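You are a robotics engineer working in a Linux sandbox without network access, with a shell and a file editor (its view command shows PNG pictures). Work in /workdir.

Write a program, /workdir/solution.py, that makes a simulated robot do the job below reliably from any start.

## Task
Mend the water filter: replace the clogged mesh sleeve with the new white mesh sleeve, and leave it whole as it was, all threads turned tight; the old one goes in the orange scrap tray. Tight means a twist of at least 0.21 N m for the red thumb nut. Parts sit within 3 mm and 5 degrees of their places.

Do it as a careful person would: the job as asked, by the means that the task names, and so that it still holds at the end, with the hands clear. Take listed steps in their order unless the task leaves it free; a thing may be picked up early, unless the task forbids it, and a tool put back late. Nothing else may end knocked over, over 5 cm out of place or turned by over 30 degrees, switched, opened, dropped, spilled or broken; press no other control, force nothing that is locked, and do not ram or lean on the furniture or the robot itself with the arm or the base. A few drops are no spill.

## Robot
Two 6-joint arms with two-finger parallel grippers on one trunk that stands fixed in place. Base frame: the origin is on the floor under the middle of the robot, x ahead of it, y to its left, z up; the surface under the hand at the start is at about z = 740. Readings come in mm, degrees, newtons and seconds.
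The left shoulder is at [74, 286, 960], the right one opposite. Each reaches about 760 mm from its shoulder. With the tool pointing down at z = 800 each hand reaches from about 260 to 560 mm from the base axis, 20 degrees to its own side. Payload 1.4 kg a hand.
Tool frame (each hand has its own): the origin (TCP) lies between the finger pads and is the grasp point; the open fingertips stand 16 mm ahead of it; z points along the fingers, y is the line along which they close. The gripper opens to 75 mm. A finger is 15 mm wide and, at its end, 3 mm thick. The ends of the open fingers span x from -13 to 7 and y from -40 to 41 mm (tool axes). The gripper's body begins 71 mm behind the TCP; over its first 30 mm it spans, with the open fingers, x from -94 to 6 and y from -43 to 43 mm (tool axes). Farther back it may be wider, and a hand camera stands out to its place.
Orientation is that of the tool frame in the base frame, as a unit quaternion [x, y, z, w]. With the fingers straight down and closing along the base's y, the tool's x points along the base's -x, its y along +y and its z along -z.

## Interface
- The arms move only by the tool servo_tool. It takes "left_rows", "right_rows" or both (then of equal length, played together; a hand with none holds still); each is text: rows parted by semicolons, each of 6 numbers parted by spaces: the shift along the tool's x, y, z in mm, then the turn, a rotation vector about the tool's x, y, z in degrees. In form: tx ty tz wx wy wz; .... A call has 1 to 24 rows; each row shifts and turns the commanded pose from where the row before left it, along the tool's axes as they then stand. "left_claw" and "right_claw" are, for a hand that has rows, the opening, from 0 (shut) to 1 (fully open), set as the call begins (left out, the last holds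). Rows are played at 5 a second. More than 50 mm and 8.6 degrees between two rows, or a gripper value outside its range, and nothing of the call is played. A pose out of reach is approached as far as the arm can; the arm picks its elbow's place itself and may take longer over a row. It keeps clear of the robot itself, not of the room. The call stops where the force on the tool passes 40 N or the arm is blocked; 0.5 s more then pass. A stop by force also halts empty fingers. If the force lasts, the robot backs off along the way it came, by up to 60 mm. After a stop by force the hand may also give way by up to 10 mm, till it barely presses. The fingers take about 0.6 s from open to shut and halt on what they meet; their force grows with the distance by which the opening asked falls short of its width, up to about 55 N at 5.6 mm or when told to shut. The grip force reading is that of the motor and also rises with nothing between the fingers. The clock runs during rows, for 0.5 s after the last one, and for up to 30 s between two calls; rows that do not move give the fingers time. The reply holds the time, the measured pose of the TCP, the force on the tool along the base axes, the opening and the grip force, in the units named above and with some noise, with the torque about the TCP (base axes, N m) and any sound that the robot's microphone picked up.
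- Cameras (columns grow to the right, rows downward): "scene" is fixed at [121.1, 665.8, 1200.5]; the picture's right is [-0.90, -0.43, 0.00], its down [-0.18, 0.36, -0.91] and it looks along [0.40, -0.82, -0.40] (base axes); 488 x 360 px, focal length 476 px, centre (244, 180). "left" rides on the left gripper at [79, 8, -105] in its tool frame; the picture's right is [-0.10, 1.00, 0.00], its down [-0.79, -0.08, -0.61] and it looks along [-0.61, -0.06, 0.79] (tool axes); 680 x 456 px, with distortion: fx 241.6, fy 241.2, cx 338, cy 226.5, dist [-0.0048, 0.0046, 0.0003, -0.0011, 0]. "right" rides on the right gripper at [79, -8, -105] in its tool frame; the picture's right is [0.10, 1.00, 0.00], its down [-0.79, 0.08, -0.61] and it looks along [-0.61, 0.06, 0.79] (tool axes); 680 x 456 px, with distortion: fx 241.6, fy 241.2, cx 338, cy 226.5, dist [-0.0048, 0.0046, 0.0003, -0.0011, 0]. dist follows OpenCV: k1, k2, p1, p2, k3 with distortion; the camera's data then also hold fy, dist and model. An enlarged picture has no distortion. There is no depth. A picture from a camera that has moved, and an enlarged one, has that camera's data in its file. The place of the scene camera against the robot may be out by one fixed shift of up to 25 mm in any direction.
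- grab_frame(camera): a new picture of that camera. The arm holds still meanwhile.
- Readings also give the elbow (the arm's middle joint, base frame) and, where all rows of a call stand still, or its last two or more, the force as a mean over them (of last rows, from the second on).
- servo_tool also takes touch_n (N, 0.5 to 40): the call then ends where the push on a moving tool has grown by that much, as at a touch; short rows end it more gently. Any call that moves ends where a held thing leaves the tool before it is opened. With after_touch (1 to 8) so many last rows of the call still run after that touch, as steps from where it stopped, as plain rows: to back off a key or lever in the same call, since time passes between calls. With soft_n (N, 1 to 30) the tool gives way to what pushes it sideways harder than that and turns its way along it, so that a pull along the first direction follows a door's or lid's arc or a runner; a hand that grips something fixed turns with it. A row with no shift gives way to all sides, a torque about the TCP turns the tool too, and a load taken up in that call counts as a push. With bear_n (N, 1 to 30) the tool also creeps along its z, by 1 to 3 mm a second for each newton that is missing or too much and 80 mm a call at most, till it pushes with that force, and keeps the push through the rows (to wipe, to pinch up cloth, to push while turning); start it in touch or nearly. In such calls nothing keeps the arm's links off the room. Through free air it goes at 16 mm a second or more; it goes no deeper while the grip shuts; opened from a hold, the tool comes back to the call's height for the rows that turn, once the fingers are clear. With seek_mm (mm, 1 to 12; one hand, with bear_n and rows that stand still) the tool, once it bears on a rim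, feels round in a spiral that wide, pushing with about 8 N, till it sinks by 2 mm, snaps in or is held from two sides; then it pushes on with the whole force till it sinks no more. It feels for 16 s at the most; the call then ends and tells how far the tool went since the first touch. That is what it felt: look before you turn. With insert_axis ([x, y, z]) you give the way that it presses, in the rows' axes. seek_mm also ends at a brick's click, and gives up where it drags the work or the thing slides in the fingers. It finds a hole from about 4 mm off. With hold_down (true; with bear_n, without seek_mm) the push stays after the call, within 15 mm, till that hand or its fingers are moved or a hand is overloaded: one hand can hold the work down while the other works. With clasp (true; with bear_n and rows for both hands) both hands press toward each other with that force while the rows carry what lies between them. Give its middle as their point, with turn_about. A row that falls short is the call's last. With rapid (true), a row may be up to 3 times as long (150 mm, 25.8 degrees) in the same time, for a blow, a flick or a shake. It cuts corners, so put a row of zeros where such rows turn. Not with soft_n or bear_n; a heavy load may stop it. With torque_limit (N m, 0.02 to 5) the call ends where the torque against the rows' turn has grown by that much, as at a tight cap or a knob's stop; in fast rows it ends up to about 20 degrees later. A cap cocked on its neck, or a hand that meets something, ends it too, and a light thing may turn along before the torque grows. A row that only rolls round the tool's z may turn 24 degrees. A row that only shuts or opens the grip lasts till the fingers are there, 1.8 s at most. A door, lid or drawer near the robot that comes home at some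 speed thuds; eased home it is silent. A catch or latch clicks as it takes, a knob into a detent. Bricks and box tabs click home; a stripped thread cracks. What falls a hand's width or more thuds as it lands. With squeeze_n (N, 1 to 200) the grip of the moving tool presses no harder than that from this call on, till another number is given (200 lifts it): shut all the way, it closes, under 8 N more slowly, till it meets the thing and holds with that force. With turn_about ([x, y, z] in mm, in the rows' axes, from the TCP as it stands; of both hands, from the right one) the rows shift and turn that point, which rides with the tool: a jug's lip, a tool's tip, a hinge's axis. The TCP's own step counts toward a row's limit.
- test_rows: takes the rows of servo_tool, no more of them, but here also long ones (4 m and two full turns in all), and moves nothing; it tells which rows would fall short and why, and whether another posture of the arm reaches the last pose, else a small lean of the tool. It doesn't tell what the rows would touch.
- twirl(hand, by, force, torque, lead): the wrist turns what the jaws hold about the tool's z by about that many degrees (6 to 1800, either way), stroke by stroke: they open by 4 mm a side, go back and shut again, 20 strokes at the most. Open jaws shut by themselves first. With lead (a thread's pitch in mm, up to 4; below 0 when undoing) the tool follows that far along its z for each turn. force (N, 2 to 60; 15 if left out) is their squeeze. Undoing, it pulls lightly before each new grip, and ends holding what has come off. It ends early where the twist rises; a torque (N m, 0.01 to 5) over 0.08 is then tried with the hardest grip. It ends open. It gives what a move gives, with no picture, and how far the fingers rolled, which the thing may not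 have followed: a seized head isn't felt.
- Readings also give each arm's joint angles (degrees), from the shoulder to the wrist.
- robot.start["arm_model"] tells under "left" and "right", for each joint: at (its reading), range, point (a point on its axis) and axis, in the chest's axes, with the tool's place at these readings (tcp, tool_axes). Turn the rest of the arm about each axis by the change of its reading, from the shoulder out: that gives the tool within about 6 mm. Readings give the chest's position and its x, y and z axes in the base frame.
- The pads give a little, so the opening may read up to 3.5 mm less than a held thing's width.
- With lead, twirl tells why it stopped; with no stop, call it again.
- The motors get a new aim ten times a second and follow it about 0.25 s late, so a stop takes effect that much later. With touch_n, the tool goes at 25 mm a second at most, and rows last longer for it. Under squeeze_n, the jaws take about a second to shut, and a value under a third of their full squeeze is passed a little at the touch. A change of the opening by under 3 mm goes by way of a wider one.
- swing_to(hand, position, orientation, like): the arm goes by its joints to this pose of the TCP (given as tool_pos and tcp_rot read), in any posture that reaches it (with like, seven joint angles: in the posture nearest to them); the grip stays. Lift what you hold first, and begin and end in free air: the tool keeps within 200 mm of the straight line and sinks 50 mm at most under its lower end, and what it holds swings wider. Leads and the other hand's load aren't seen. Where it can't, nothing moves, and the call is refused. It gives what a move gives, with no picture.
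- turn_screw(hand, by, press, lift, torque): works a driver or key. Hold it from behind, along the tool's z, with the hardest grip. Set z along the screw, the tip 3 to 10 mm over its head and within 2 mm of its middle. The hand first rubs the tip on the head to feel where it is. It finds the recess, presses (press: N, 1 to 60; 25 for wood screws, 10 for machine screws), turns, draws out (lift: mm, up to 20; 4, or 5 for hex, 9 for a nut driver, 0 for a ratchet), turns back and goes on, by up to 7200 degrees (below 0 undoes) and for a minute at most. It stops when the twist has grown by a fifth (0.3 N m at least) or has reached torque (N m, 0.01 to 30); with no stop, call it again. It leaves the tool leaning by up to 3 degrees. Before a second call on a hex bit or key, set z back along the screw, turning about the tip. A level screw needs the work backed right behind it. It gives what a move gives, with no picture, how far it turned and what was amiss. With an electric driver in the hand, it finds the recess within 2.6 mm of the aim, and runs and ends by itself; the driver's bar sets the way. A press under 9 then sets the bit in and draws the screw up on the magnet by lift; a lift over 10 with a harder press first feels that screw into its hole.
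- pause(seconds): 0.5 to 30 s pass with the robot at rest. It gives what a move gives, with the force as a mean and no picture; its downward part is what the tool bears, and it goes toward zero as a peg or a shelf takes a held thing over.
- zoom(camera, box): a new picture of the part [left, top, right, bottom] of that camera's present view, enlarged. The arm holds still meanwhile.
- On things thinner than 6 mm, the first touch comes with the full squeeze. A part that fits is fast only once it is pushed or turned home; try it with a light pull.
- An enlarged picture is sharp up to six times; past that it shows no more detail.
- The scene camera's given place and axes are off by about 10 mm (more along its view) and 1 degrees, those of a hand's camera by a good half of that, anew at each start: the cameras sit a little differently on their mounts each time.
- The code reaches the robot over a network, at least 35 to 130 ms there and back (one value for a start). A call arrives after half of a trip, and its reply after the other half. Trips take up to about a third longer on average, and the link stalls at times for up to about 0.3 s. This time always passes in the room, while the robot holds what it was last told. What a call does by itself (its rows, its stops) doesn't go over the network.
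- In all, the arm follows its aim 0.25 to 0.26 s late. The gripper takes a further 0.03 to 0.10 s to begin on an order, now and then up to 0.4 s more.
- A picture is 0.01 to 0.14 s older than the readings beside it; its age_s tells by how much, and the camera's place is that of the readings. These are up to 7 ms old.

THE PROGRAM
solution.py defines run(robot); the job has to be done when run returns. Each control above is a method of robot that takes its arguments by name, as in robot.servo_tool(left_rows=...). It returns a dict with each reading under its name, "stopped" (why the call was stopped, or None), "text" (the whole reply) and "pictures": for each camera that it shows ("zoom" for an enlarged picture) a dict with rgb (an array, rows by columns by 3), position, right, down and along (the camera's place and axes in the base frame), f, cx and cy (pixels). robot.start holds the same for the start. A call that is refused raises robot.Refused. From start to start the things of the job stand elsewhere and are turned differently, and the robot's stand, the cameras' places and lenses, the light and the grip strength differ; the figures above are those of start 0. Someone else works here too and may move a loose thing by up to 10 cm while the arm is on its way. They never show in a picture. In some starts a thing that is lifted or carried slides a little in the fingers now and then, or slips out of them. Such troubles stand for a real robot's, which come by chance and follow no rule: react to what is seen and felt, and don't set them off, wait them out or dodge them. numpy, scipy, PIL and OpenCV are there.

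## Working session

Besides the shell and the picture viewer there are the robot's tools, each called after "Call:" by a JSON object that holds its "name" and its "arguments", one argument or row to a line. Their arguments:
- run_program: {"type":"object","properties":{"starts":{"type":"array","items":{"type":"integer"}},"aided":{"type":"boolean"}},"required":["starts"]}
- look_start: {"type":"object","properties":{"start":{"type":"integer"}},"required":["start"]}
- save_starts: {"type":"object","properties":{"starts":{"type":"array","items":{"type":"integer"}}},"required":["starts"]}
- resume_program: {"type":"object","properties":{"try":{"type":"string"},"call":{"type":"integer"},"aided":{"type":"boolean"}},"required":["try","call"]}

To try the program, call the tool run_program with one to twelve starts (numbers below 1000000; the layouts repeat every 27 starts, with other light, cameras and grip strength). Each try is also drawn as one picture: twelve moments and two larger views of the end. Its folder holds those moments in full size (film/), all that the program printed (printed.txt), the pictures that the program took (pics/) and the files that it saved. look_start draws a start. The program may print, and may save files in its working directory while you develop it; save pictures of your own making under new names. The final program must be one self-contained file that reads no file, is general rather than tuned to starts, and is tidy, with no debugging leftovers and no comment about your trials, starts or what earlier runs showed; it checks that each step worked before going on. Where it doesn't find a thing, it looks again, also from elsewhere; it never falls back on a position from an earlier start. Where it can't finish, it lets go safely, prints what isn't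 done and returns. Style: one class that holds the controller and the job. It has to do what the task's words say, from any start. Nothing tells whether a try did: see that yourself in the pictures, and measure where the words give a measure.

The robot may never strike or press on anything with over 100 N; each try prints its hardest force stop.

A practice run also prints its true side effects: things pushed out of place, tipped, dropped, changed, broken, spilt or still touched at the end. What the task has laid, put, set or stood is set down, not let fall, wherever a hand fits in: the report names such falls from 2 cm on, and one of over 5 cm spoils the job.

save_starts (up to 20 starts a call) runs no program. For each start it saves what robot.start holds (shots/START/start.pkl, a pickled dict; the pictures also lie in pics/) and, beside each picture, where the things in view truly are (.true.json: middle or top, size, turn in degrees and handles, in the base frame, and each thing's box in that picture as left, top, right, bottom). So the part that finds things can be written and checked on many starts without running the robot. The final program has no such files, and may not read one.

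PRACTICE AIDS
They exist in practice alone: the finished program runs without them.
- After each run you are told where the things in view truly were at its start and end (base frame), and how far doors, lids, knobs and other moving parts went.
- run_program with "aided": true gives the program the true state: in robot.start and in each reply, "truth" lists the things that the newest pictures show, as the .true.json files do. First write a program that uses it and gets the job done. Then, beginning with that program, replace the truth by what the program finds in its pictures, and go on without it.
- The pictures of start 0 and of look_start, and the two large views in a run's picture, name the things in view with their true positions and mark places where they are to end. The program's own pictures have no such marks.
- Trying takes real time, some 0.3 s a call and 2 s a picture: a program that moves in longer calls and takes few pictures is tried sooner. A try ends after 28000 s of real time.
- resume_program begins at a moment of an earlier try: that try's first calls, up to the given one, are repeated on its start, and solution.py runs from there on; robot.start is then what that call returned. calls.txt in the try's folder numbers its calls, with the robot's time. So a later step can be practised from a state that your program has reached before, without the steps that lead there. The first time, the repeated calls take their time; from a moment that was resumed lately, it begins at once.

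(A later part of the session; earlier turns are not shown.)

```bash
cd /workdir; cat src/e_job.py
```

```text
    def sight_fingers(self, arm):
        """Measures how the camera sits on the hand from the outline of the fingers."""
        tips = np.array([[x, y, z] for x, z in ((6, 16), (6, -30), (-40, -25)) for y in (-1, 1)], float)
        view = self.look(arm, apply(self.tool(arm), tips * [1, arm.opening / 2 + 8, 1]), 14)
        guesses = [pose((0, 0, nearer)) @ inv(true_mount(arm, arm.errors)) for nearer in (0, -9, 9)]
        fits = [fit_edges(view, lambda T: finger_edges(view, T), guess, DOUBT[12:], 15, 0.8) for guess in guesses]
        fit = max(fits, key=lambda f: f.share)
        if fit.share > 0.7:
            self.learn(arm, fit, None)
        return fit.share > 0.7

    def place_of(self, thing):
        if thing.arm:
            return self.tool(thing.arm) @ thing.grasp
        return thing.T if thing.rest is None else self.filter @ thing.rest

    def bodies(self, without=()):
        """The filter's body and all parts whose places are known, as (solids, pose)."""
        return [(BODY, self.filter)] + [(t.solids, self.place_of(t)) for t in self.things.values()
                                        if t.name not in without and self.place_of(t) is not None]

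    def fit_body(self, view, solids, T, sigma, slack, others=()):
        """Fits a body that is near the pose T to a picture; the result's place is its pose in the room."""
        back = inv(view.camera)
        others = [(body, back @ place) for body, place in others]
        fit = fit_edges(view, lambda guess: solid_edges(view, solids, guess, others), back @ T, sigma, slack)
        fit.place = view.camera @ fit.T
        return fit

    def fit_filter(self, arm, guess, slack):
        """Fits the filter's body, together with the parts that have not been touched yet, to a close picture."""
        parts = self.things.values()
        solids = BODY + [s for t in parts if t.untouched for s in moved(t.solids, t.seat[:3, 3])]
        others = [(t.solids, self.place_of(t) if t.arm else guess @ t.rest) for t in parts
                  if t.arm or t.rest is not None and not t.untouched]
        view = self.look(arm, apply(guess, skin_of(solids)), slack)
        return self.fit_body(view, solids, guess, [slack] * 3 + [slack / 4] * 3, slack, others)

    def sight_filter(self, arm, near=(0, 0, 60)):
        """Measures anew where the filter stands, most exactly near this point of it."""
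        for slack in (6, 20):
            fit = self.fit_filter(arm, self.filter, slack)
            if fit.share > SURE:
                self.filter = upright(apply(fit.place, near), yaw_of(fit.place)) @ pose(-np.array(near))
                return
        raise InterruptedError("filter")

    def spot_filter(self, arm, view):
        """Searches a wide picture for the filter as it now looks from above; gives the fit, or None."""
        marks = {m.y: m for m in BODY_MARKS}
        for thing in (self.things[name] for name in ("cover", "left nut", "right nut")):
            for m in thing.marks if thing.rest is not None else ():
                y = m.y + thing.seat[1, 3]
                marks[y] = mark(m.colour, m.height + thing.seat[2, 3], m.on, m.offs, y)
        for guess in likely_places(view, list(marks.values()), 17, count=3):
            if self.filter is not None and abs(wrap(yaw_of(guess) - yaw_of(self.filter))) > 90:
                guess = guess @ pose(turn=(0, 0, 180))
            fit = self.fit_filter(arm, guess, 22)
            if fit.share > SURE and lean_of(fit.place) < 12:
                return fit
        return None

    def fit_thing(self, arm, thing, guesses, shift, leans):
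        """Fits a part to a close picture; it is within this shift and lean of a guess, likeliest the first."""
        view, fits = self.look(arm, np.vstack([apply(T, thing.skin) for T in guesses]), shift + 8), []
        for guess, lean in zip(guesses, np.broadcast_to(leans, len(guesses))):
            sigma = [shift, shift, max(shift, 4), lean, lean, 0.01 if thing.round else shift]
            ray = guess[:3, 3] - view.camera[:3, 3]
            for farther in (0, 1.5, -1.5) if len(guesses) < 16 else [0]:
                start = pose(farther * shift * ray / np.linalg.norm(ray)) @ guess
                fits.append(self.fit_body(view, thing.solids, start, sigma, shift + 4, self.bodies([thing.name])))
        fit = max(fits, key=lambda fit: fit.score + 0.03 * (fit is fits[0]))
        pixels = project(view, apply(fit.T, thing.skin))
        if ((pixels > 0) & (pixels < view.size)).all(1).mean() < 0.7:
            fit.share = fit.score = 0.0
        return fit

    def fit_resting(self, arm, thing, guess, floor, shift, turns):
        """Fits a part that stands near the guess, turned by one of the turns, or that lies there after a fall."""
        middle = apply(guess, (0, 0, thing.top / 2))
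        standing = [upright((*middle[:2], floor), yaw_of(guess) + turn) for turn in turns]
        lying = [guess] + tumbles(thing, middle) if thing.fallen else []
        return self.fit_thing(arm, thing, standing + lying, shift, [0.7] * len(standing) + [10] * len(lying))

    def locate(self, arm, thing, guess, slack=6):
        """Measures a part that is on the table near the guess; tells whether it is there."""
        fit = self.fit_resting(arm, thing, guess, bottom_of(thing, guess), slack + 6 * thing.fallen, [0])
        if fit.share > 0.25 and (fit.share < 0.85 or thing.fallen):
            fit = self.fit_resting(arm, thing, fit.place, TABLE, 4, range(0, 1 if thing.round else 180, 12))
        T, tipped = fit.place, lean_of(fit.place) > TIPPED
        found = fit.share > SURE and fit.score > 1.3 * tipped and -14 < bottom_of(thing, T) - TABLE < 16
        if found:
            thing.T = T if tipped else upright(apply(T, (0, 0, thing.grip)) - [0, 0, thing.grip], yaw_of(T))
        return found

    def sight(self, arm, thing):
        """Measures anew where a part stands."""
        if thing.rest is not None:
            self.sight_filter(arm, apply(thing.rest, (0, 0, thing.grip)))
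        elif not any(self.locate(arm, thing, thing.T, slack) for slack in (6, 14)):
            raise InterruptedError(thing.name)

    def spot(self, arm, thing, view):
        """Searches a wide picture for the tray, or for a part on the table."""
        if thing.name == "tray":
            place = tray_place(view)
            thing.T = thing.T if place is None else place
            return place is not None
        guesses = likely_places(view, thing.marks)
        if thing.fallen:
            guesses += self.strange_places(view, thing)
            guesses.sort(key=lambda T: np.linalg.norm(T[:2, 3] - thing.last_seen))
        return self.confirm(arm, thing, guesses)

    def strange_places(self, view, thing):
        """Where a picture shows something unknown, of about this part's size, on table that was bare."""
        for solids, T in self.bodies([thing.name]):
            hide(view, apply(T, skin_of(solids)))
        strange = (self.table_depth() > 0) & top_view(view, TABLE, *AREA)[1] & ~bare_table(view)
        cells = peaks(cv2.GaussianBlur(strange.astype(np.float32), (0, 0), thing.width / 2.5), 0.2, 4)
        eye = view.camera[:3, 3]
        nearer = 1 - thing.width / 2 / (eye[2] - TABLE)
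        return [upright((*(eye[:2] + nearer * (cell + AREA[0] - eye[:2])), TABLE)) for cell in cells]

    def confirm(self, arm, thing, guesses):
        """Looks closely for a part at each of these places that is not taken by another."""
        others = self.bodies([thing.name])
        return any(distance_to(others, guess[None, :3, 3] + [0, 0, 22]) > 8 and self.locate(arm, thing, guess, 10)
                   for guess in guesses)

    def review(self, arm):
        """Looks over the table below the hand; tells whether a part has been moved there meanwhile."""
        view, changed = self.survey(arm), False
        for thing in self.things.values():
            if thing.T is not None and thing.name != "tray":
                guesses = [(np.linalg.norm((T - thing.T)[:2, 3]), T) for T in likely_places(view, thing.marks)]
                if all(way > 20 for way, _ in guesses):
                    changed |= self.confirm(arm, thing, [T for way, T in guesses if way < 120])
        return changed

    def outlooks(self, near):
        """Takes a camera to place after place, the nearest to this point first; gives the arm and its wide picture."""
        first = np.clip(near - [40, 0], OUTLOOKS[0], OUTLOOKS[-1])
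        for x, y in [first] + sorted(OUTLOOKS, key=lambda place: np.linalg.norm(first - place)):
            for arm in sorted(self.arms.values(), key=lambda arm: arm.parked):
                q = self.vantage(arm, (x, y, TABLE + 215), 0)
                if q is not None and HANDS[arm.hand] * y > -120:
                    self.travel(arm, self.tool(arm, q))
                    yield arm, self.survey(arm)
                    break

    def spot_seated(self, arm, thing):
        """Tells whether the camera shows a part on or over its seat."""
        try:
            self.sight_filter(arm)
        except InterruptedError:
            return False
        heights = np.arange(0, thing.gates[0] + 4, 8)
        fit = self.fit_thing(arm, thing, [raised(self.seat_of(thing), z) for z in heights], 4, 3)
        if fit.share > SURE:
            thing.rest = inv(self.filter) @ fit.place
        return fit.share > SURE

    def search(self, thing):
        """Looks for the tray, or for a part on the filter or on the table."""
        for arm, view in self.outlooks(thing.last_seen):
            if thing.handled and self.spot_seated(arm, thing) or self.spot(arm, thing, view):
                return
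            thing.fallen = True
        raise RuntimeError("the %s was not found" % thing.name)

    def search_filter(self):
        for arm, view in self.outlooks(self.filter[:2, 3]):
            fit = self.spot_filter(arm, view)
            if fit:
                self.filter = upright(fit.place[:3, 3], yaw_of(fit.place))
                return
        raise RuntimeError("the filter was not found")

    def survey(self, arm):
        """A wide picture, in which what the hand holds counts as hiding the view."""
        view, thing = self.look(arm), self.held(arm)
        if thing:
            hide(view, apply(self.place_of(thing), thing.skin))
        return view

    def measure_grasp(self, thing):
        """Measures how a part sits in the fingers, in which it may have slid or swung."""
        arm = thing.arm
        fit = self.fit_thing(arm, thing, [self.place_of(thing)], 3, 2)
        if fit.share < 0.65:
            swung = [self.tool(arm) @ pose(turn=(0, a, 0)) @ thing.grasp for a in (0, 20, -20, 40, -40, 60, -60)]
            wider = self.fit_thing(arm, thing, swung, 8, 8)
            fit = wider if wider.score > fit.score + 0.1 else fit
        if fit.share > 0.5:
            thing.grasp = true_mount(arm, arm.errors) @ fit.T

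    # ------------------------------------------------------------ planning

    def clearance(self, arm, q, opening, without=(), load=None, lifts=(0,)):
        """How far the hand and its load stay from the things and the robot's body, at each of these lifts."""
        points = hand_points(opening) if load is None else np.vstack([hand_points(opening), load])
        in_room, on_robot = (np.vstack([apply(raised(T, z), points) for z in lifts])
                             for T in (self.tool(arm, q), forward(arm, q)))
        return min(distance_to(self.bodies(without), in_room), distance_to([(SLAB, np.eye(4))], on_robot) - 7)

    def merit(self, arm, thing, T, yaw, tilt):
        """How well the arm can hold a part at this place and lift it from there; below 0 if it can't."""
        tool = grasp_pose(thing, T, yaw, tilt)
        if apply(tool, (110, 0, -95))[2] < TABLE + 30 or apply(tool, (-94, 0, -66))[2] < TABLE + 10:
            return -1.0
        low = self.solve(arm, tool)
        if self.room(arm, low) < 2 or any(np.abs(low - q).max() < 10 for q in arm.barred):
            return -1.0
        height = bottom_of(thing, T) - TABLE
        rise = max(50 + thing.seat[2, 3] + thing.gates[0] - height, 60)
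        high = self.room(arm, self.solve(arm, raised(tool, rise), low))
        cramped = high < 2 and height < 10
        if cramped:
            high = self.room(arm, self.solve(arm, raised(tool, 80), low))
        room = min(self.room(arm, low), high)
        beside = [t.name for t in self.things.values() if height >= 10 and t.rest is not None and t.name != "cover"]
        clear = self.clearance(arm, low, thing.width + 16, [thing.name] + beside, lifts=(6 * thing.fallen, 25, 50))
        if room < 2 or clear < 3:
            return -1.0
        return (min(room, 15) / 15 + min(clear, 20) / 20 - abs(low[5]) / 400) * (0.45 if cramped else 1)

    def best_yaw(self, arm, thing, T, tilt, yaws=None):
        towards = T[:2, 3] - arm.points[0, :2]
        if yaws is None:
            yaws = np.arctan2(towards[1], towards[0]) / DEG + np.arange(-105, 106, 15)
        return max((self.merit(arm, thing, T, yaw, tilt), yaw) for yaw in yaws)

    def plan(self, thing, places, arms=None, tilts=TILTS, askew=30):
        """The arm, its lean and its yaws that serve best to hold a part at each of these places in turn."""
        plans, turns = [], [turn for turn in range(-180, 180, 15) if abs(wrap(turn, 180)) <= askew]
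        for tilt in tilts:
            for arm in arms or self.arms.values():
                for turn in [None] if thing.round else turns:
                    merits, yaws = zip(*(self.best_yaw(arm, thing, T, tilt, None if thing.round else [yaw_of(T) + turn])
                                         for T in places))
                    if min(merits) > 0:
                        cost = abs(tilt - 15) / 60 + (0 if thing.round else abs(wrap(turn, 180)) / 150)
                        plans.append(Bag(merit=min(merits) + 0.1 * sum(merits) - cost, arm=arm, tilt=tilt, yaws=yaws))
            if any(plan.merit > 1.7 for plan in plans):
                break
        return max(plans, key=lambda plan: plan.merit, default=None)

    def steep_merit(self, arm, thing, T, yaw, tilt):
        """The merit of a hold for which the hand may lean far, and so needs bare table under its low side."""
        points = hand_points(0)
        points = apply(grasp_pose(thing, T, yaw, tilt), points[points[:, 2] < -60])
        cells = np.clip(points[points[:, 2] < TABLE + 45, :2], AREA[0], AREA[1] - 1).astype(int) - AREA[0]
        return self.merit(arm, thing, T, yaw, tilt) if self.bare[tuple(cells.T)].all() else -1.0

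    def righting_plan(self, thing):
        """How to hold a part that has tipped over, so that a change of the hand's tilt turns it towards upright."""
        T = self.place_of(thing)
        lean, heading = lean_of(T), np.arctan2(T[1, 2], T[0, 2]) / DEG
        turns, plans = range(0, 360, 20) if lean > 180 - TIPPED else [0], []
        for arm, side, tilt, turn in product(self.arms.values(), (1, -1), np.linspace(-STEEP, STEEP, 9), turns):
< truncated lines 262-586 >
...ing.play
        # Each further try keeps less of a margin to what is allowed.
        thing.play = min(thing.play + 0.25, 2.9)
        return centred and -5 < off[2] < 2.5 and lean_of(thing.rest) < 4

    def fit_in(self, thing):
        """Puts a part onto its seat; tells whether the camera then shows it there."""
        plan = self.fetch(thing, self.seat_of(thing))
        if not self.insert(thing, plan.yaws[1]):
            return False
        self.settle(thing)
        return self.sits(plan.arm, thing)

    # ------------------------------------------------------------ the nuts

    def stroke_range(self, arm, nut, tilt):
        """The widest run of yaws over which the arm can turn a nut on its stud."""
        stud, best, run = self.seat_of(nut), [0], []
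        towards = stud[:2, 3] - arm.points[0, :2]
        for yaw in np.arctan2(towards[1], towards[0]) / DEG + np.arange(-120, 121, 5):
            tool = grasp_pose(nut, stud, yaw, tilt)
            run = run + [yaw] if all(self.room(arm, self.solve(arm, raised(tool, z))) > 3 for z in (0, 25)) else []
            best = max(best, run, key=len)
        return best[0], best[-1]

    def nut_plan(self, nut):
        """The arm and lean that turn this nut best, the yaws between which they can, and the yaw to come from."""
        stud, plans = self.seat_of(nut), []
        for arm in self.arms.values():
            for tilt in NUT_TILTS:
                low, high = self.stroke_range(arm, nut, tilt)
                merit = min(high - low, 200) - 3 * tilt - np.linalg.norm(stud[:2, 3] - arm.points[0, :2]) / 10
                if high - low >= 70:
                    plans.append(Bag(merit=merit, nut=nut, arm=arm, tilt=tilt, low=low, high=high))
        if not plans:
            raise RuntimeError("the %s is out of the hands' reach" % nut.name)
        plan = max(plans, key=lambda plan: plan.merit)
        plan.front = max(np.linspace(plan.low + 50, plan.high - 10, 12), key=lambda yaw: -abs(yaw) / 30 + min(
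            self.room(plan.arm, self.solve(plan.arm, self.nut_pose(plan, 70, yaw))), 8))
        return plan

    def nut_pose(self, plan, height, yaw):
        """The tool's pose around a nut that is this far above its seat."""
        return grasp_pose(plan.nut, raised(self.seat_of(plan.nut), height), yaw, plan.tilt)

    def stroke(self, plan, height, yaws, climb, opening, pace=20, **options):
        """Sets the fingers and turns the hand about the nut between two yaws, rising by climb; gives the last yaw."""
        count = int(abs(yaws[1] - yaws[0]) / pace) + 2
        even = np.arange(1, count + 1) / count
        path = [plan.arm.want]
        for share in (even + np.sin(even * np.pi / 2) ** 2) / 2:
            tool = self.nut_pose(plan, height + share * climb, yaws[0] + share * (yaws[1] - yaws[0]))
            path.append(self.reach(plan.arm, tool, path[-1]))
        if self.follow(plan.arm, path, rest=0, opening=opening, rapid=True, **options):
            return yaws[1]
        return np.mean(yaws) + wrap(yaw_of(self.tool(plan.arm)) + 180 - np.mean(yaws))

    def come_to_nut(self, plan):
        """Sets the open fingers around a nut on its stud."""
        arm, height = plan.arm, self.height_of(plan.nut)
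        self.travel(arm, self.nut_pose(plan, height + 55, plan.front), opening=plan.nut.width + 8)
        self.sight(arm, plan.nut)
        self.aim(arm, self.nut_pose(plan, height + 18, plan.front), tolerance=1.5)
        self.sight(arm, plan.nut)
        self.glide(arm, self.nut_pose(plan, height, plan.front), 6)

    def unscrew(self, nut):
        """Turns a nut stroke by stroke until a light pull lifts it off its stud."""
        plan = self.nut_plan(nut)
        arm, yaw, height = plan.arm, plan.front, self.height_of(nut)
        self.come_to_nut(plan)
        nut.untouched = False
        for count in range(60):
            # A nut that has left its thread can jam on the stud.
            care = dict(torque_limit=0.4) if height > THREAD - 2 else {}
            now = self.stroke(plan, height, (yaw, plan.high), PITCH * (plan.high - yaw) / 360, 0, **care)
            height += PITCH * (now - yaw) / 360
            if not self.holds(arm, nut) or height > THREAD + 5:
                break
            if height > THREAD - 2:
                before = self.tool(arm)[2, 3]
                self.lift(arm, 13, rest=0)
                if not self.holds(arm, nut):
                    break
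                if self.tool(arm)[2, 3] > before + 3.5:
                    nut.rest = raised(nut.seat, height + self.tool(arm)[2, 3] - before)
                    self.take(arm, nut)
                    self.lift(arm, 14, 8)
                    self.glide(arm, self.nut_pose(plan, 45, plan.front))
                    self.measure_grasp(nut)
                    return
                self.glide(arm, self.nut_pose(plan, height, now), rest=0)
            yaw = self.stroke(plan, height, (now, plan.low), 0, nut.width + 8)
            if count % 3 == 2 or arm.adrift:
                self.anchor(arm)
        raise InterruptedError(nut.name)

    def tighten(self, plan, height):
        """Turns a nut on in small steps, feeling the twist; tells by how much, and whether it became tight."""
        arm, twists = plan.arm, []
        self.grip(arm, 0)
        for turned in range(4, int(min(plan.front - plan.low, 60)) + 1, 4):
            self.follow(arm, [self.reach(arm, self.nut_pose(plan, height, plan.front - turned), arm.want)], rest=0)
            twists.append(arm.moment[2])
            if len(twists) > 1 and min(twists[-2:]) > TIGHT or len(twists) > 5 and max(twists) < 0.2:
                break
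        return turned, np.mean(twists[-3:]) > 0.8 * TIGHT and self.holds(arm, plan.nut)

    def screw_on(self, nut):
        """Sets a nut on its stud, runs it down and tightens it; tells whether it then sits there."""
        plan = self.nut_plan(nut)
        arm, yaw, loose, tight = plan.arm, plan.front, nut.width + 8, False
        if nut.rest is None:
            self.fetch(nut, None, [arm], [plan.tilt])
            if not self.insert(nut, yaw):
                return False
            self.lower(arm, self.height_of(nut) - THREAD, 4)
            nut.arm, nut.rest = None, raised(nut.seat, THREAD)
        else:
            self.come_to_nut(plan)
        left = self.height_of(nut)
        for count in range(60):
            climb = PITCH * (plan.low - yaw) / 360
            now = self.stroke(plan, max(left, 0) - 1.5 * (count < 2), (yaw, plan.low), climb, 0,
                              20 if left + climb > 0.5 else 8, torque_limit=0.2)
            if not self.holds(arm, nut) or left < -4:
                break
            left -= PITCH * (yaw - now) / 360
            if now != plan.low or arm.moment[2] > 0.25:
                self.stroke(plan, max(left, 0), (now, plan.front), 0, loose)
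                self.anchor(arm)
                turned, tight = self.tighten(plan, max(left, 0))
                now, left = plan.front - turned, left - PITCH * turned / 360
                if tight:
                    break
            self.stroke(plan, max(left, 0), (now, plan.high), 0, loose)
            if count % 3 == 2 or arm.adrift:
                self.anchor(arm)
            yaw = plan.high
        self.stroke(plan, max(left, 0), (now, plan.front), 0, loose + 4)
        self.lift(arm, 40)
        nut.rest = raised(nut.seat, max(left, 0))
        if self.sits(arm, nut):
            return tight
        if tight:
            self.unscrew(nut)
        return False

    # ------------------------------------------------------------ the job

    def get_bearings(self, arm):
        """Calibrates the arm on its fingers and on the filter, and looks over the table."""
        side = HANDS[arm.hand]
        self.make_room(arm)
        for x, y, yaw in ((250, 170, 0), (270, 120, -50), (260, 220, 40)):
            self.swing(arm, self.vantage(arm, (x, side * y, TABLE + 210), side * yaw), opening=30)
            seen = self.sight_fingers(arm)
            self.grip(arm, FULL_OPENING)
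            if self.sight_fingers(arm) and seen:
                break
        if not arm.sightings:
            raise RuntimeError("the %s camera does not show its fingers" % arm.hand)
        for x, y, yaw in ((390, 40, -20), (330, -20, -50), (420, 90, 20), (400, -20, -70), (320, 100, 0)):
            q = self.vantage(arm, (x, side * y, TABLE + 210), side * yaw)
            fit = q is not None and self.swing(arm, q) and self.spot_filter(arm, self.look(arm))
            if fit:
                break
        else:
            raise RuntimeError("the filter was not found")
        if self.filter is None:
            self.filter = upright(np.append(fit.place[:2, 3], TABLE), yaw_of(fit.place))
        self.learn(arm, fit, self.filter)
        for x, y, z, yaw in ((0, 50, 175, 50), (10, 50, 160, -80), (-40, 70, 150, -20)):
            q = self.vantage(arm, apply(self.filter, (x, side * y, z)), side * yaw, 12)
            if q is not None:
                self.swing(arm, q, opening=FULL_OPENING)
                fit = self.fit_filter(arm, self.filter, 15)
                if fit.share > SURE:
                    self.learn(arm, fit, self.filter)
        for x, y, yaw in ((380, 60, 0), (270, 130, 0)):
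            self.swing(arm, self.vantage(arm, (x, side * y, TABLE + 235), side * yaw))
            view = self.look(arm)
            self.bare |= bare_table(view)
            for name in ("new sleeve", "tray"):
                if self.things[name].T is None:
                    self.spot(arm, self.things[name], view)

    def take_off(self, thing):
        """Takes a part off the filter and stands it on the table."""
        if thing.rest is not None and "nut" in thing.name:
            self.unscrew(thing)
        elif thing.rest is not None:
            self.fetch(thing, thing.reserved)
        if thing.arm:
            self.put_aside(thing)
        return True

    def in_tray(self, thing):
        tray = self.things["tray"]
        middle = thing.T is not None and apply(inv(tray.T) @ thing.T, (0, 0, thing.top / 2))
        return thing.T is not None and (np.abs(middle[:2]) < TRAY["solids"][0].high[:2] - 15).all()

    def scrap(self, thing):
        """Stands a part in the tray; tells whether it is there."""
        tray = self.things["tray"]
        if self.in_tray(thing):
            return True
        arm = self.fetch(thing, tray.T).arm
        for _ in range(4):
            floor = raised(tray.T, 4)
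            merit, yaw = self.best_yaw(arm, thing, floor, tilt_of(inv(thing.grasp)))
            if merit < 0:
                break
            T = self.turned_to(thing, floor[:3, 3], yaw)
            self.carry(thing, raised(T, 55))
            if not self.spot(arm, tray, self.survey(arm)):
                tray.last_seen = T[:2, 3]
                self.search(tray)
            elif np.linalg.norm((tray.T - T)[:2, 3]) < 15:
                self.set_down(thing, T)
                break
        return self.in_tray(thing)

    def back_off(self):
        """Opens an empty hand that is still down at its work, and takes it up."""
        for arm in self.arms.values():
            if not arm.parked and not self.held(arm) and self.tool(arm)[2, 3] < TABLE + 150:
                self.grip(arm, min(arm.opening + 16, FULL_OPENING))
                self.rise(arm, (40, 30, 20, 10))
            if arm.adrift:
                self.anchor(arm)

    def forget(self, thing):
        """Gives up what was known of a part's place."""
        place = self.place_of(thing)
        thing.last_seen = thing.last_seen if place is None else place[:2, 3]
        thing.fallen |= thing.arm is not None
        thing.arm = thing.rest = thing.T = None
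        thing.untouched = False

    def persist(self, action, thing):
        """Tries a step until it has worked, finding again whatever goes missing on the way."""
        trouble, missing = "the %s would not go where it belongs" % thing.name, None
        for attempt in range(7):
            try:
                if attempt:
                    self.back_off()
                if missing == "filter":
                    self.search_filter()
                missing = None
                if self.place_of(thing) is None:
                    self.search(thing)
                if action(thing):
                    return
            except InterruptedError as error:
                missing = str(error)
                print("The %s is not where it should be; looking for it." % missing)
                if missing == thing.name:
                    self.forget(thing)
            except (RuntimeError, self.robot.Refused) as error:
                trouble = str(error)
                if attempt > 1 and self.place_of(thing) is None:
                    break
                if attempt % 2 and thing.T is not None:
                    self.forget(thing)
        raise RuntimeError(trouble)

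    def withdraw(self):
        """Stands down what a hand still holds, and takes both hands away."""
        for arm in self.arms.values():
            for way_out in (self.put_aside, lambda thing: self.touch_down(thing, 0), self.forget):
                with suppress(RuntimeError, InterruptedError):
                    if self.held(arm):
                        way_out(self.held(arm))
        self.back_off()
        for arm in self.arms.values():
            if not arm.parked:
                self.park(arm)

    def mend(self):
        steps = [("take off", self.take_off, name) for name in ("right nut", "left nut", "cover", "strainer")]
        steps += [("scrap", self.scrap, "old sleeve")]
        steps += [("put in", self.fit_in, name) for name in ("new sleeve", "strainer", "cover")]
        steps += [("tighten", self.screw_on, name) for name in ("left nut", "right nut")]
        undone = ["%s the %s" % (verb, name) for verb, _, name in steps]
        try:
            for arm in self.arms.values():
                self.get_bearings(arm)
            for name in ("new sleeve", "tray"):
                if self.things[name].T is None:
                    self.search(self.things[name])
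            self.reserve_place(self.things["cover"])
            for verb, action, name in steps:
                try:
                    self.persist(action, self.things[name])
                    undone.remove("%s the %s" % (verb, name))
                except RuntimeError:
                    # Once the old sleeve is out, the filter can be put together wherever that has got to.
                    if verb != "scrap" or self.things[name].rest is not None:
                        raise
                    self.withdraw()
        except Exception as error:
            print("Stopped: %s." % error)
        print("Not done: %s." % ", ".join(undone) if undone else "The filter is mended.")
        with suppress(RuntimeError, self.robot.Refused):
            self.withdraw()


def run(robot):
    Job(robot).mend()
```

```bash
cd /workdir; sed -n 255,592p src/e_job.py
```

```text
    def righting_plan(self, thing):
        """How to hold a part that has tipped over, so that a change of the hand's tilt turns it towards upright."""
        T = self.place_of(thing)
        lean, heading = lean_of(T), np.arctan2(T[1, 2], T[0, 2]) / DEG
        turns, plans = range(0, 360, 20) if lean > 180 - TIPPED else [0], []
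        for arm, side, tilt, turn in product(self.arms.values(), (1, -1), np.linspace(-STEEP, STEEP, 9), turns):
            yaw = heading + turn + 90 * (1 + side)
            merit = self.steep_merit(arm, thing, T, yaw, side * tilt)
            if merit > 0:
                plans.append(Bag(merit=merit - abs(tilt - lean / 2) / 8, arm=arm, tilt=side * tilt, yaws=[yaw]))
        return max(plans, key=lambda plan: plan.merit, default=None)

    def table_depth(self):
        """How far each cell of the work area lies inside the bare table before the filter and beside it."""
        bare = self.bare.copy()
        bare[int(self.filter[0, 3] + 140 - AREA[0, 0]):] = False
        depth = cv2.distanceTransform(np.pad(bare, 1).astype(np.uint8), cv2.DIST_L2, 5)[1:-1, 1:-1]
        patches = cv2.connectedComponents((depth > 5).astype(np.uint8))[1]
        return depth * (patches == np.bincount(patches[patches > 0], minlength=1).argmax())

    def free_places(self, thing, near=None):
        """Bare places on the table for a part, the nearest to this point first."""
        near = self.place_of(thing)[:2, 3] - [110, 0] if near is None else near
        depth, bodies, places = self.table_depth(), self.bodies([thing.name]), []
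        bodies += [(t.solids, t.reserved) for t in self.things.values()
                   if t is not thing and t.untouched and t.reserved is not None]
        for spot in np.argwhere(depth[::15, ::15] > thing.width / 2 + 10) * 15 + AREA[0]:
            for yaw in [0] if thing.round else range(-60, 91, 30):
                T = upright((*spot, TABLE), yaw_of(self.filter) + yaw)
                foot = apply(T, thing.skin * [1, 1, 0] + [0, 0, 3])
                cells = np.clip(foot[:, :2] - AREA[0], 0, np.array(depth.shape) - 1).astype(int)
                gap = depth[tuple(cells.T)].min() + 15
                if gap > 25 and (gap := min(gap, distance_to(bodies, foot))) > 25:
                    behind = max(spot[0] - self.filter[0, 3], 0)
                    places.append((np.linalg.norm(spot - near) + abs(yaw) + 2 * behind - 4 * min(gap, 55), T))
        return [T for _, T in sorted(places, key=lambda place: place[0])[:400]]

    def reachable(self, arm, thing, hand, places, least):
        """The places, and yaws, at which the arm has this merit when it holds a part with the tool at the pose hand."""
        for T in places:
            yaws = None if thing.round else yaw_of(T @ hand) + np.array([180, 0])
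            merit, yaw = self.best_yaw(arm, thing, T, tilt_of(hand), yaws)
            if merit > least:
                yield T, yaw

    def standing_poses(self, thing, places, suits):
        """The poses in which a held part can be stood upright at those of the places that suit."""
        for least in (1.3, 0.5) if thing.grasp[2, 2] < 0 else ():
            for T, yaw in self.reachable(thing.arm, thing, inv(thing.grasp), places, least):
                if suits(T):
                    yield self.turned_to(thing, T[:3, 3], yaw)

    def leaning_poses(self, thing, places):
        """The poses nearest to upright in which a part held askew can be left, and be taken again to turn it on."""
        tilt = np.clip(np.arctan2(-thing.grasp[0, 2], -thing.grasp[2, 2]) / DEG, -STEEP, STEEP)
        for least, place, yaw in product((1.0, 0.3), places[::3], range(-180, 180, 15)):
            T = grounded(thing, grasp_pose(thing, place, yaw, tilt) @ thing.grasp)
            if all(self.steep_merit(thing.arm, thing, T, yaw, side * tilt) > least for side in (1, -1)):
                yield T

    def reserve_place(self, thing):
        """Keeps a place free for a bulky part, so that the parts before it don't take up the room."""
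        seat, places = self.place_of(thing), self.free_places(thing)
        for least, tilt, arm in product((1.6, 0.6), TILTS, self.arms.values()):
            plan = self.plan(thing, [seat], [arm], [tilt])
            if plan and plan.merit > least - 0.5:
                hand = inv(seat) @ grasp_pose(thing, seat, plan.yaws[0], tilt)
                for T, yaw in self.reachable(arm, thing, hand, places, least):
                    thing.reserved = upright(T[:3, 3], yaw - plan.yaws[0] + yaw_of(seat))
                    return

    # ------------------------------------------------------------ carrying

    def held(self, arm):
        return next((t for t in self.things.values() if t.arm is arm), None)

    def holds(self, arm, thing):
        return -4.5 < arm.opening - thing.width < 2.5

    def route(self, arm, goal, opening):
        """The joint angles between which to swing towards the goal, above all that stands on the table."""
        thing = self.held(arm)
        load = apply(thing.grasp, thing.skin) if thing else np.array([[0.0, 0, 17]])
        wanted = 40 if thing else 20
        start, ends, routes = self.tool(arm, arm.want), [arm.want, self.solve(arm, goal)], []
        for height in np.arange(min(start[2, 3], goal[2, 3]), TABLE + 300, 10) if ends[1] is not None else ():
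            higher = [self.solve(arm, raised(T, max(height - T[2, 3], 0)), q) for T, q in zip((start, goal), ends)]
            ends = [q if self.room(arm, q) > -2 else lower for q, lower in zip(higher, ends)]
            way = np.linspace(*ends, 30)
            lowest = min(apply(self.tool(arm, q), load)[:, 2].min() for q in way) - TABLE
            gap = min(self.clearance(arm, q, opening, [thing and thing.name], load) for q in way)
            if gap > 4 and lowest > 28:
                routes.append(((min(gap, lowest - 20, wanted), min(lowest, 85)), ends))
            if gap > wanted and lowest > 85:
                break
        if not routes:
            raise RuntimeError("there is no clear way for the %s arm" % arm.hand)
        return max(routes, key=lambda route: np.round(route[0]).tolist())[1]

    def pass_over(self, arm, goal, **options):
        """Goes up and over to above the goal."""
        self.make_room(arm)
        start, end = self.route(arm, goal, max(arm.opening, options.get("opening", 0)))
        if self.tool(arm, start)[2, 3] > self.tool(arm, arm.want)[2, 3] + 1:
            self.glide(arm, self.tool(arm, start), 25, rest=0)
        self.swing(arm, end, **options)
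        self.anchor(arm)

    def travel(self, arm, goal, **options):
        self.pass_over(arm, goal, **options)
        if self.tool(arm, arm.want)[2, 3] > goal[2, 3] + 1:
            self.glide(arm, goal, 25)

    def descend(self, arm, goal, pace):
        """Goes down to the goal; an arm that is held up comes back, and shuns that posture from then on."""
        above, q = self.tool(arm, arm.want), self.reach(arm, goal, arm.want)
        if not self.glide(arm, goal, pace) or self.tool(arm)[2, 3] > goal[2, 3] + 8:
            arm.barred.append(q)
            self.glide(arm, above, pace)
            raise RuntimeError("the %s hand is held up on its way down" % arm.hand)

    def make_room(self, arm):
        """Parks the other arm out of this one's way."""
        arm.parked = False
        for other in self.arms.values():
            if other is not arm and not other.parked:
                self.park(other)

    def rise(self, arm, ways):
        """Lifts the hand by the first of these ways that is within its reach."""
        tool = self.tool(arm, arm.want)
        for way in ways:
            if way > 0 and self.room(arm, self.solve(arm, raised(tool, way), arm.want)) > -4:
                self.lift(arm, way, 20)
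                return

    def park(self, arm):
        self.rise(arm, TABLE + np.array([200, 170, 140]) - self.tool(arm, arm.want)[2, 3])
        self.swing(arm, self.reach(arm, hand_pose((270, HANDS[arm.hand] * 400, TABLE + 250), 0, 15)), rest=0)
        arm.parked = True

    def take(self, arm, thing):
        thing.grasp = inv(self.tool(arm)) @ self.place_of(thing)
        thing.arm, thing.rest, thing.T, thing.untouched, thing.handled = arm, None, None, False, True

    def pick(self, thing, plan):
        """Takes a part and lifts it clear."""
        arm, planned = plan.arm, self.place_of(thing)
        clear = apply(planned, thing.skin)[:, 2].max() - grasp_point(thing, planned)[2] - thing.depth + 22

        def hold(height):
            return raised(grasp_pose(thing, self.place_of(thing), plan.yaws[0], plan.tilt), height)

        self.travel(arm, hold(clear + 25), opening=min(thing.width + 24, FULL_OPENING))
        self.sight(arm, thing)
        for _ in range(3):
            if lean_of(inv(planned) @ self.place_of(thing)) > TIPPED:
                raise RuntimeError("the %s lies otherwise than it seemed" % thing.name)
            aimed = hold(clear)
            self.aim(arm, aimed, tolerance=1.5)
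            self.sight(arm, thing)
            if np.linalg.norm((hold(clear) - aimed)[:2, 3]) < 2:
                break
        self.descend(arm, hold(0), 8)
        # Joints that still lean into their friction would sink as the fingers meet the part.
        self.send(arm, [arm.want + SAG] * 4, 0)
        seated = thing.rest is not None
        self.take(arm, thing)
        if not self.holds(arm, thing):
            raise InterruptedError(thing.name)
        grasp = thing.grasp
        self.lift(arm, 15 + thing.gates[0] * seated, 6)
        self.measure_grasp(thing)
        if not seated and thing.grasp[2, 3] > grasp[2, 3] + 5:
            self.touch_down(thing, bottom_of(thing, self.place_of(thing)) - TABLE)
            raise RuntimeError("the %s slides in the fingers" % thing.name)
        if seated and thing.name == "strainer" and self.drags_sleeve(thing):
            self.settle(thing)
            raise RuntimeError("the sleeve comes up with the strainer")

    def drags_sleeve(self, thing):
        """Tells whether the sleeve has come up with a part that was lifted out of it."""
        sleeve = self.things["new sleeve" if self.things["old sleeve"].rest is None else "old sleeve"]
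        place, height = self.place_of(sleeve), self.height_of(thing)
        fit = self.fit_thing(thing.arm, sleeve, [place, raised(place, height)], 3, 2)
        return fit.share > SURE and fit.place[2, 3] > place[2, 3] + height / 2

    def lower(self, arm, way, beyond=7.0):
        """Lowers the hand by this way and somewhat beyond; tells how far above the way's end it was stopped."""
        end = self.tool(arm)[2, 3] - way
        self.lift(arm, -way - beyond, 4)
        return self.tool(arm)[2, 3] - end

    def ease_off(self, arm, height):
        """Takes the push off what the hand was lowered onto, and ends this far above where it was stopped."""
        self.lift(arm, self.tool(arm)[2, 3] - self.tool(arm, arm.want)[2, 3] + height)

    def let_go(self, thing):
        arm = thing.arm
        self.ease_off(arm, -2)
        place = self.place_of(thing)
        thing.fallen, thing.arm = lean_of(place) > TIPPED, None
        thing.T = place if thing.fallen else upright(place[:3, 3], yaw_of(place))
        self.grip(arm, min(thing.width + 16, FULL_OPENING))
        self.lift(arm, 45)

    def touch_down(self, thing, way):
        """Lowers a held part by this way, and on in short steps until it stands on something; lets go of it there."""
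        while self.lower(thing.arm, way) < -4 and bottom_of(thing, self.place_of(thing)) > TABLE - 12:
            way = 0
        self.let_go(thing)

    def settle(self, thing):
        """Lowers a held part onto its seat and lets go of it there."""
        self.lower(thing.arm, self.height_of(thing))
        self.let_go(thing)
        thing.rest, thing.T = inv(self.filter) @ thing.T, None

    def turned_to(self, thing, position, yaw):
        """The upright pose of a held part at this place, with the hand facing along yaw."""
        return upright(position, yaw - 180 - yaw_of(inv(thing.grasp)))

    def carry(self, thing, T):
        """Takes a held part to above this place."""
        self.pass_over(thing.arm, T @ inv(thing.grasp))
        self.measure_grasp(thing)

    def set_down(self, thing, T):
        """Stands a held part at this place, above which it is, and checks that it stands."""
        arm = thing.arm
        self.descend(arm, raised(T, 8) @ inv(thing.grasp), 12)
        self.touch_down(thing, self.place_of(thing)[2, 3] - T[2, 3])
        self.sight(arm, thing)

    def put_aside(self, thing, near=None, suits=lambda T: True):
        """Stands a held part at a free place that suits what is to follow."""
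        for last in (False, False, True):
            places = self.free_places(thing, near)
            found = next(chain(self.standing_poses(thing, places, suits), self.leaning_poses(thing, places)), None)
            if found is None:
                raise RuntimeError("there is no free place for the " + thing.name)
            self.carry(thing, raised(found, 78))
            if last or not self.review(thing.arm):
                return self.set_down(thing, found)

    def fetch(self, thing, target=None, arms=None, tilts=TILTS):
        """Takes a part into a hand that also reaches the target, if need be by another place; gives the plan."""
        def direct(T):
            return self.plan(thing, [T] if target is None else [T, target], arms, tilts)

        for _ in range(6):
            if thing.arm:
                self.put_aside(thing, np.array([310, 0]), direct)
            if lean_of(self.place_of(thing)) > TIPPED:
                plan, first = None, self.righting_plan(thing)
            else:
                plan = direct(self.place_of(thing))
                first = plan or self.plan(thing, [self.place_of(thing)], None, (*TILTS, -STEEP), 90)
            if first is None:
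                break
            self.pick(thing, first)
            if plan:
                return plan
        raise RuntimeError("the %s is out of the hands' reach" % thing.name)

    # ------------------------------------------------------------ fitting parts

    def seat_of(self, thing):
        """Where a part belongs; the strainer has to go some way towards where its sleeve stands."""
        below = self.things["new sleeve"]
        if thing.name == "strainer" and below.rest is not None:
            return self.filter @ pose(np.append(0.6 * apply(below.rest, (0, 0, below.top))[:2], thing.seat[2, 3]))
        return self.filter @ thing.seat

    def line_up(self, thing, height, yaw, shift):
        """Brings a held part to this height over its seat, until the camera shows the two in line."""
        arm = thing.arm
        points = [(0, 0, 0)] if thing.round else [(0, y, 0) for y in STUDS]
        for turn in range(4):
            self.measure_grasp(thing)
            if lean_of(self.place_of(thing)) > 12:
                self.lift(arm, max(thing.gates[0] + 22 - self.height_of(thing), 5), 6)
                raise RuntimeError("the %s has swung in the fingers" % thing.name)
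            self.sight_filter(arm, apply(thing.seat, (0, 0, height)))
            seat = self.seat_of(thing)
            if thing.round:
                seat = self.turned_to(thing, seat[:3, 3], yaw)
            elif abs(wrap(yaw_of(seat) - yaw_of(self.place_of(thing)))) > 90:
                seat = seat @ pose(turn=(0, 0, 180))
            goal = pose((*shift, height)) @ seat
            miss = apply(goal, points) - apply(self.place_of(thing), points)
            if turn and np.linalg.norm(miss[:, :2], axis=1).max() < 1.0 + 0.2 * turn and abs(miss[0, 2]) < 3:
                break
            self.aim(arm, goal @ inv(thing.grasp), apply(thing.grasp, points), 0.9)

    def height_of(self, thing):
        return self.place_of(thing)[2, 3] - self.seat_of(thing)[2, 3]

    def wiggle(self, arm):
        """Circles a little while the hand bears down, for a part to find its way in."""
        middle, shares = self.tool(arm, arm.want), np.linspace(0, 1, 23)[1:]
        circles = 3 * np.sin(np.pi * shares) ** 2 * np.exp(5j * np.pi * shares)
        self.follow(arm, [self.reach(arm, pose((c.real, c.imag, 0)) @ middle, arm.want) for c in circles])

    def insert(self, thing, yaw):
        """Carries a part over its seat and lowers it through what it has to pass; tells whether that worked."""
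        arm, seat = thing.arm, self.turned_to(thing, self.seat_of(thing)[:3, 3], yaw)
        self.pass_over(arm, raised(seat, thing.gates[0] + 22) @ inv(thing.grasp))
        for gate in thing.gates:
            for shift in FEELERS:
                self.line_up(thing, gate + 5, yaw, shift)
                self.lower(arm, self.height_of(thing) - gate, 10)
                if self.height_of(thing) > gate - 4.5:
                    self.wiggle(arm)
                if self.height_of(thing) < gate - 4.5:
                    break
                self.ease_off(arm, 10)
            else:
                self.lift(arm, thing.gates[0] + 22 - self.height_of(thing), 6)
                return False
        return True

    def sits(self, arm, thing):
        """Measures how a part sits on the filter; tells whether that is its right place."""
        self.sight_filter(arm, thing.seat[:3, 3] + [0, 0, thing.top])
        fit = self.fit_thing(arm, thing, [self.place_of(thing)], 3, 2)
        if fit.share < 0.5:
            raise InterruptedError(thing.name)
        thing.rest = inv(self.filter) @ fit.place
        off = apply(thing.rest, (0, 0, thing.top)) - apply(thing.seat, (0, 0, thing.top))
        centred = np.linalg.norm(off[:2]) < thing.play
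        # Each further try keeps less of a margin to what is allowed.
        thing.play = min(thing.play + 0.25, 2.9)
        return centred and -5 < off[2] < 2.5 and lean_of(thing.rest) < 4

    def fit_in(self, thing):
        """Puts a part onto its seat; tells whether the camera then shows it there."""
```

```bash
cd /workdir; cat src/a_geom.py src/c_model.py
```

```text
"""Mends the water filter: takes it apart, scraps the clogged sleeve and puts it together with the new one.

Things are found by fitting the edges of simple solids to the hand cameras' pictures. The same fits
calibrate each arm, and line up a held part with its seat. Lengths are in mm and angles in degrees.
"""

from contextlib import suppress
from itertools import chain, product
from types import SimpleNamespace as Bag

import cv2
import numpy as np
from scipy.spatial.transform import Rotation

HANDS = {"left": 1, "right": -1}
TABLE = 740.0
DEG = np.pi / 180


# ---------------------------------------------------------------- poses

def pose(shift=(0, 0, 0), turn=(0, 0, 0)):
    """The 4 x 4 pose of a shift and a rotation vector."""
    T = np.eye(4)
    T[:3, :3] = cv2.Rodrigues(np.asarray(turn, float) * DEG)[0]
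    T[:3, 3] = shift
    return T


def step(x):
    return pose(x[:3], x[3:])


def unstep(T):
    """Shift and rotation vector of a pose that turns by less than half a turn."""
    axis = np.array([T[2, 1] - T[1, 2], T[0, 2] - T[2, 0], T[1, 0] - T[0, 1]])
    size = np.linalg.norm(axis)
    angle = np.arctan2(size, T[0, 0] + T[1, 1] + T[2, 2] - 1)
    return np.concatenate([T[:3, 3], axis * angle / (DEG * max(size, 1e-12))])


def inv(T):
    out = np.eye(4)
    out[:3, :3] = T[:3, :3].T
    out[:3, 3] = -T[:3, :3].T @ T[:3, 3]
    return out


def apply(T, points):
    return np.asarray(points, float) @ T[:3, :3].T + T[:3, 3]


def frame(axes, origin):
    """The pose with these (nearly orthogonal) axes."""
    u, _, vt = np.linalg.svd(np.transpose(axes))
    T = pose(origin)
    T[:3, :3] = u @ vt
    return T


def from_quaternion(position, quaternion):
    return pose(position, Rotation.from_quat(quaternion).as_rotvec() / DEG)


def quaternion_of(T):
    return [float(value) for value in Rotation.from_matrix(T[:3, :3]).as_quat()]


def upright(position, yaw=0.0):
    return pose(position, (0, 0, yaw))


def yaw_of(T):
    return np.arctan2(T[1, 0], T[0, 0]) / DEG


def lean_of(T):
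    return np.arccos(np.clip(T[2, 2], -1, 1)) / DEG


def wrap(angle, period=360):
    return (angle + period / 2) % period - period / 2


def hand_pose(position, yaw, tilt=0.0):
    """The tool from above, its camera facing along yaw, the fingers leaning that way by tilt."""
    return upright(position, yaw) @ pose(turn=(0, 180 - tilt, 0))


def tilt_of(tool):
    return -np.arcsin(tool[2, 0]) / DEG


def raised(T, height):
    return pose((0, 0, height)) @ T


# ---------------------------------------------------------------- kinematics

def forward(arm, q, jacobian=False):
    """The tool's pose at these joint angles, by the robot's own model."""
    T, axes, points = np.eye(4), [], []
    for point, axis, angle in zip(arm.points, arm.axes, q - arm.home):
        if jacobian:
            axes.append(T[:3, :3] @ axis)
            points.append(apply(T, point))
        joint = pose(point, axis * angle)
        joint[:3, 3] -= joint[:3, :3] @ point
        T = T @ joint
    T = T @ arm.tool
    if not jacobian:
        return T
    return T, np.vstack([np.cross(axes, T[:3, 3] - points).T * DEG, np.transpose(axes)])


def inverse(arm, goal, q):
    """The joint angles near q that give this pose, or None."""
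    q = np.array(q, float)
    for _ in range(25):
        T, J = forward(arm, q, True)
        miss = np.concatenate([goal[:3, 3] - T[:3, 3], unstep(goal @ inv(T))[3:]])
        if np.abs(miss).max() < 1e-3:
            return q
        change = np.linalg.solve(J, miss)
        q += change / max(1, np.abs(change).max() / 25)
        q[2] = max(q[2], 18)
    return None


# ---------------------------------------------------------------- the robot

JOINTS = [0, 1, 3, 4, 5, 6]  # the joints that move, of the seven that are read
CHEST = np.array([0.0, 0.0, 960.0])
PIVOT = pose((400, 0, TABLE))  # the middle of the work area
AREA = np.array([[150, -420], [660, 420]])
FULL_OPENING = 75.0

# For each joint: how far friction keeps it behind its order, how far it sags, and the play in its gear.
LAG = np.array([0.2, 0.95, 0.65, 0.7, 0.45, 0.35])
SAG = np.array([0.0, 0.0, -0.28, 0.25, 0.0, 0.0])
BACKLASH = np.array([-0.13, 0.0, 0.0, 0.0, 0.0, -0.07])

# How far an arm's stand, joint readings and camera mount may be off, and how much a sighting strays besides.
DOUBT = np.array([15, 15, 3, 0.3, 0.3, 3] + [1.5, 1.5, 1.5, 4, 4, 4] + [6, 6, 6, 0.7, 0.7, 0.7])
STRAY = np.diag(np.square([0.3, 0.3, 0.3, 0.1, 0.1, 0.1]))

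# The hand in the tool's frame: its outline as its camera sees it, and a finger's (z, back, thickness).
FINGER = np.array([[6.57, 14.74, -30], [6.45, 7.55, -12.69], [5.6, 3.01, 15.5], [5.6, 0.16, 15.7],
                   [-7.7, -0.33, 12.23], [-39.85, 1.37, -25]])
FINGER_ROOT = np.array([[-90, 0, -70], [7, 0, -70], [7, 36, -70], [7, 30, -48]])
GRIPPER = np.array([[7, -60, -62], [7, 60, -62], [-94, 60, -62], [-94, -60, -62]])
FINGER_SLICES = [(15, -8, 3), (0, -18, 6), (-13, -30, 8), (-30, -45, 14), (-48, -68, 28)]
SLAB = [block("black", (-110, -430, 810), (168, 430, 895))]  # what the arms stand on

TILTS = (15, 25, 3, 35, -10, -25)
STEEP = 37  # the hand's greatest tilt, for what has tipped over or stands close to the robot
NUT_TILTS = (15, 22, 29, 35)
OUTLOOKS = [(x, y) for x in (250, 350, 450) for y in (-230, -70, 70, 230)]
FEELERS = [(0, 0), (0, 0), (-1.3, 0), (1.3, 0), (0, 1.3), (0, -1.3)]  # aims for a part that won't go in
SURE = 0.55  # the share of its edges that a thing has to show
TIPPED = 14  # the lean from which a part no longer counts as standing


# ---------------------------------------------------------------- the filter and its parts

# Tints against the steel of the table.
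COLOURS = {"steel": (0, 0, 0), "black": (-1, 0, 0), "red": (-0.3, 1.4, 0.7), "brass": (-0.3, 0.25, 1),
           "blue": (-0.5, -0.6, -1.2), "white": (0.6, 0, 0), "mesh": (-0.3, 0, 0), "grime": (-0.7, 0.2, 0.4),
           "tan": (-0.2, 0.25, 0.6), "orange": (0, 0.55, 0.85)}

STUDS = (-70.0, 70.0)
PITCH = 1.25
THREAD = 7.6  # how far above its seat a nut leaves its thread
TIGHT = 0.42  # N m: the twist asked for, and a margin for the wrist's friction

BODY = [block("steel", (-54.3, -93.4, 0), (54.3, 93.4, 12)), tube("brass", 35.9, 12, 54.7, bore=26.1, edges="tbsi")]
BODY += [block("brass", (x, -14, 18), (x + 36, 14, 46), edges=False) for x in (-62, 26)]
BODY += [tube("brass", 11.85, 12, 54.6, at=(0, y)) for y in STUDS]
BODY += [tube("steel", 4, 54.6, 82, at=(0, y), edges="s") for y in STUDS]
BODY_MARKS = [mark("brass", 55, 31, [42])] + [mark("brass", 55, 8, [18], y) for y in STUDS]


def sleeve(colour, rim, mesh, edges):
    solids = [tube(rim, 22.9, 62, 72, bore=18.9, edges="tsi"), tube(mesh, 22, 10, 62, bore=19.5, edges=edges),
              tube(rim, 22.9, 0.8, 10, bore=18.9, edges="bs")]
    return dict(solids=solids, marks=[mark(colour, 72, 21, [15, 26])],
                width=45.8, top=72, grip=62, depth=2, gates=[39], play=2.2, leans=[90])


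# A part is held at the height grip, that far (depth) ahead of the TCP. On its way down to its seat
# it has to pass something narrow at each of the heights in gates. It may end off centre by play.
# After a fall it may come to rest at one of the leans.
OLD_SLEEVE = sleeve("tan", "tan", "grime", "tbs")
NEW_SLEEVE = sleeve("white", "steel", "mesh", "tb")
COVER = dict(solids=[tube("black", 29.3, 0.7, 53.2), block("black", (-13.85, -84.8, 0.7), (13.85, 84.8, 9))],
             marks=[mark("black", 53, 22, [36])] + [mark("black", 9, 9, [19], y) for y in STUDS],
             width=58.8, top=53, grip=34, depth=2, gates=[47, 27], play=2.5, leans=[90])
NUT = dict(solids=[tube("red", 14.77, 6.7, 17.6, bore=3.9, edges="tbsi"), tube("red", 8.8, 0.3, 6.7)],
           marks=[mark("red", 18, 8, [21])],
           width=29.3, top=18, grip=13, depth=9, gates=[18], play=2.5, leans=[28, 52, 90, 140, 180])
STRAINER = dict(solids=[tube("blue", 22.24, 30.2, 43.6, bore=13.9, edges="tbsi"),
                        tube("blue", 17.6, 0, 30.2, bore=14, edges="bs")],
                marks=[mark("blue", 43.6, 18, [28])],
                width=44.5, top=44, grip=39, depth=12, gates=[30], play=2.2, leans=[81, 180])
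TRAY = dict(solids=[block("orange", (-60, -75, 0), (60, 75, 4))]
            + [block("orange", (x, -75, 0), (x + 4, 75, 30)) for x in (-60, 56)]
            + [block("orange", (-60, y, 0), (60, y + 4, 30)) for y in (-75, 71)])

# Each thing's kind, and its seat in the filter's frame.
PARTS = {"right nut": (NUT, (0, STUDS[0], 64)), "left nut": (NUT, (0, STUDS[1], 64)),
         "cover": (COVER, (0, 0, 55)), "strainer": (STRAINER, (0, 0, 58)),
         "old sleeve": (OLD_SLEEVE, (0, 0, 16)), "new sleeve": (NEW_SLEEVE, (0, 0, 16)),
         "tray": (TRAY, (0, 0, 0))}
```

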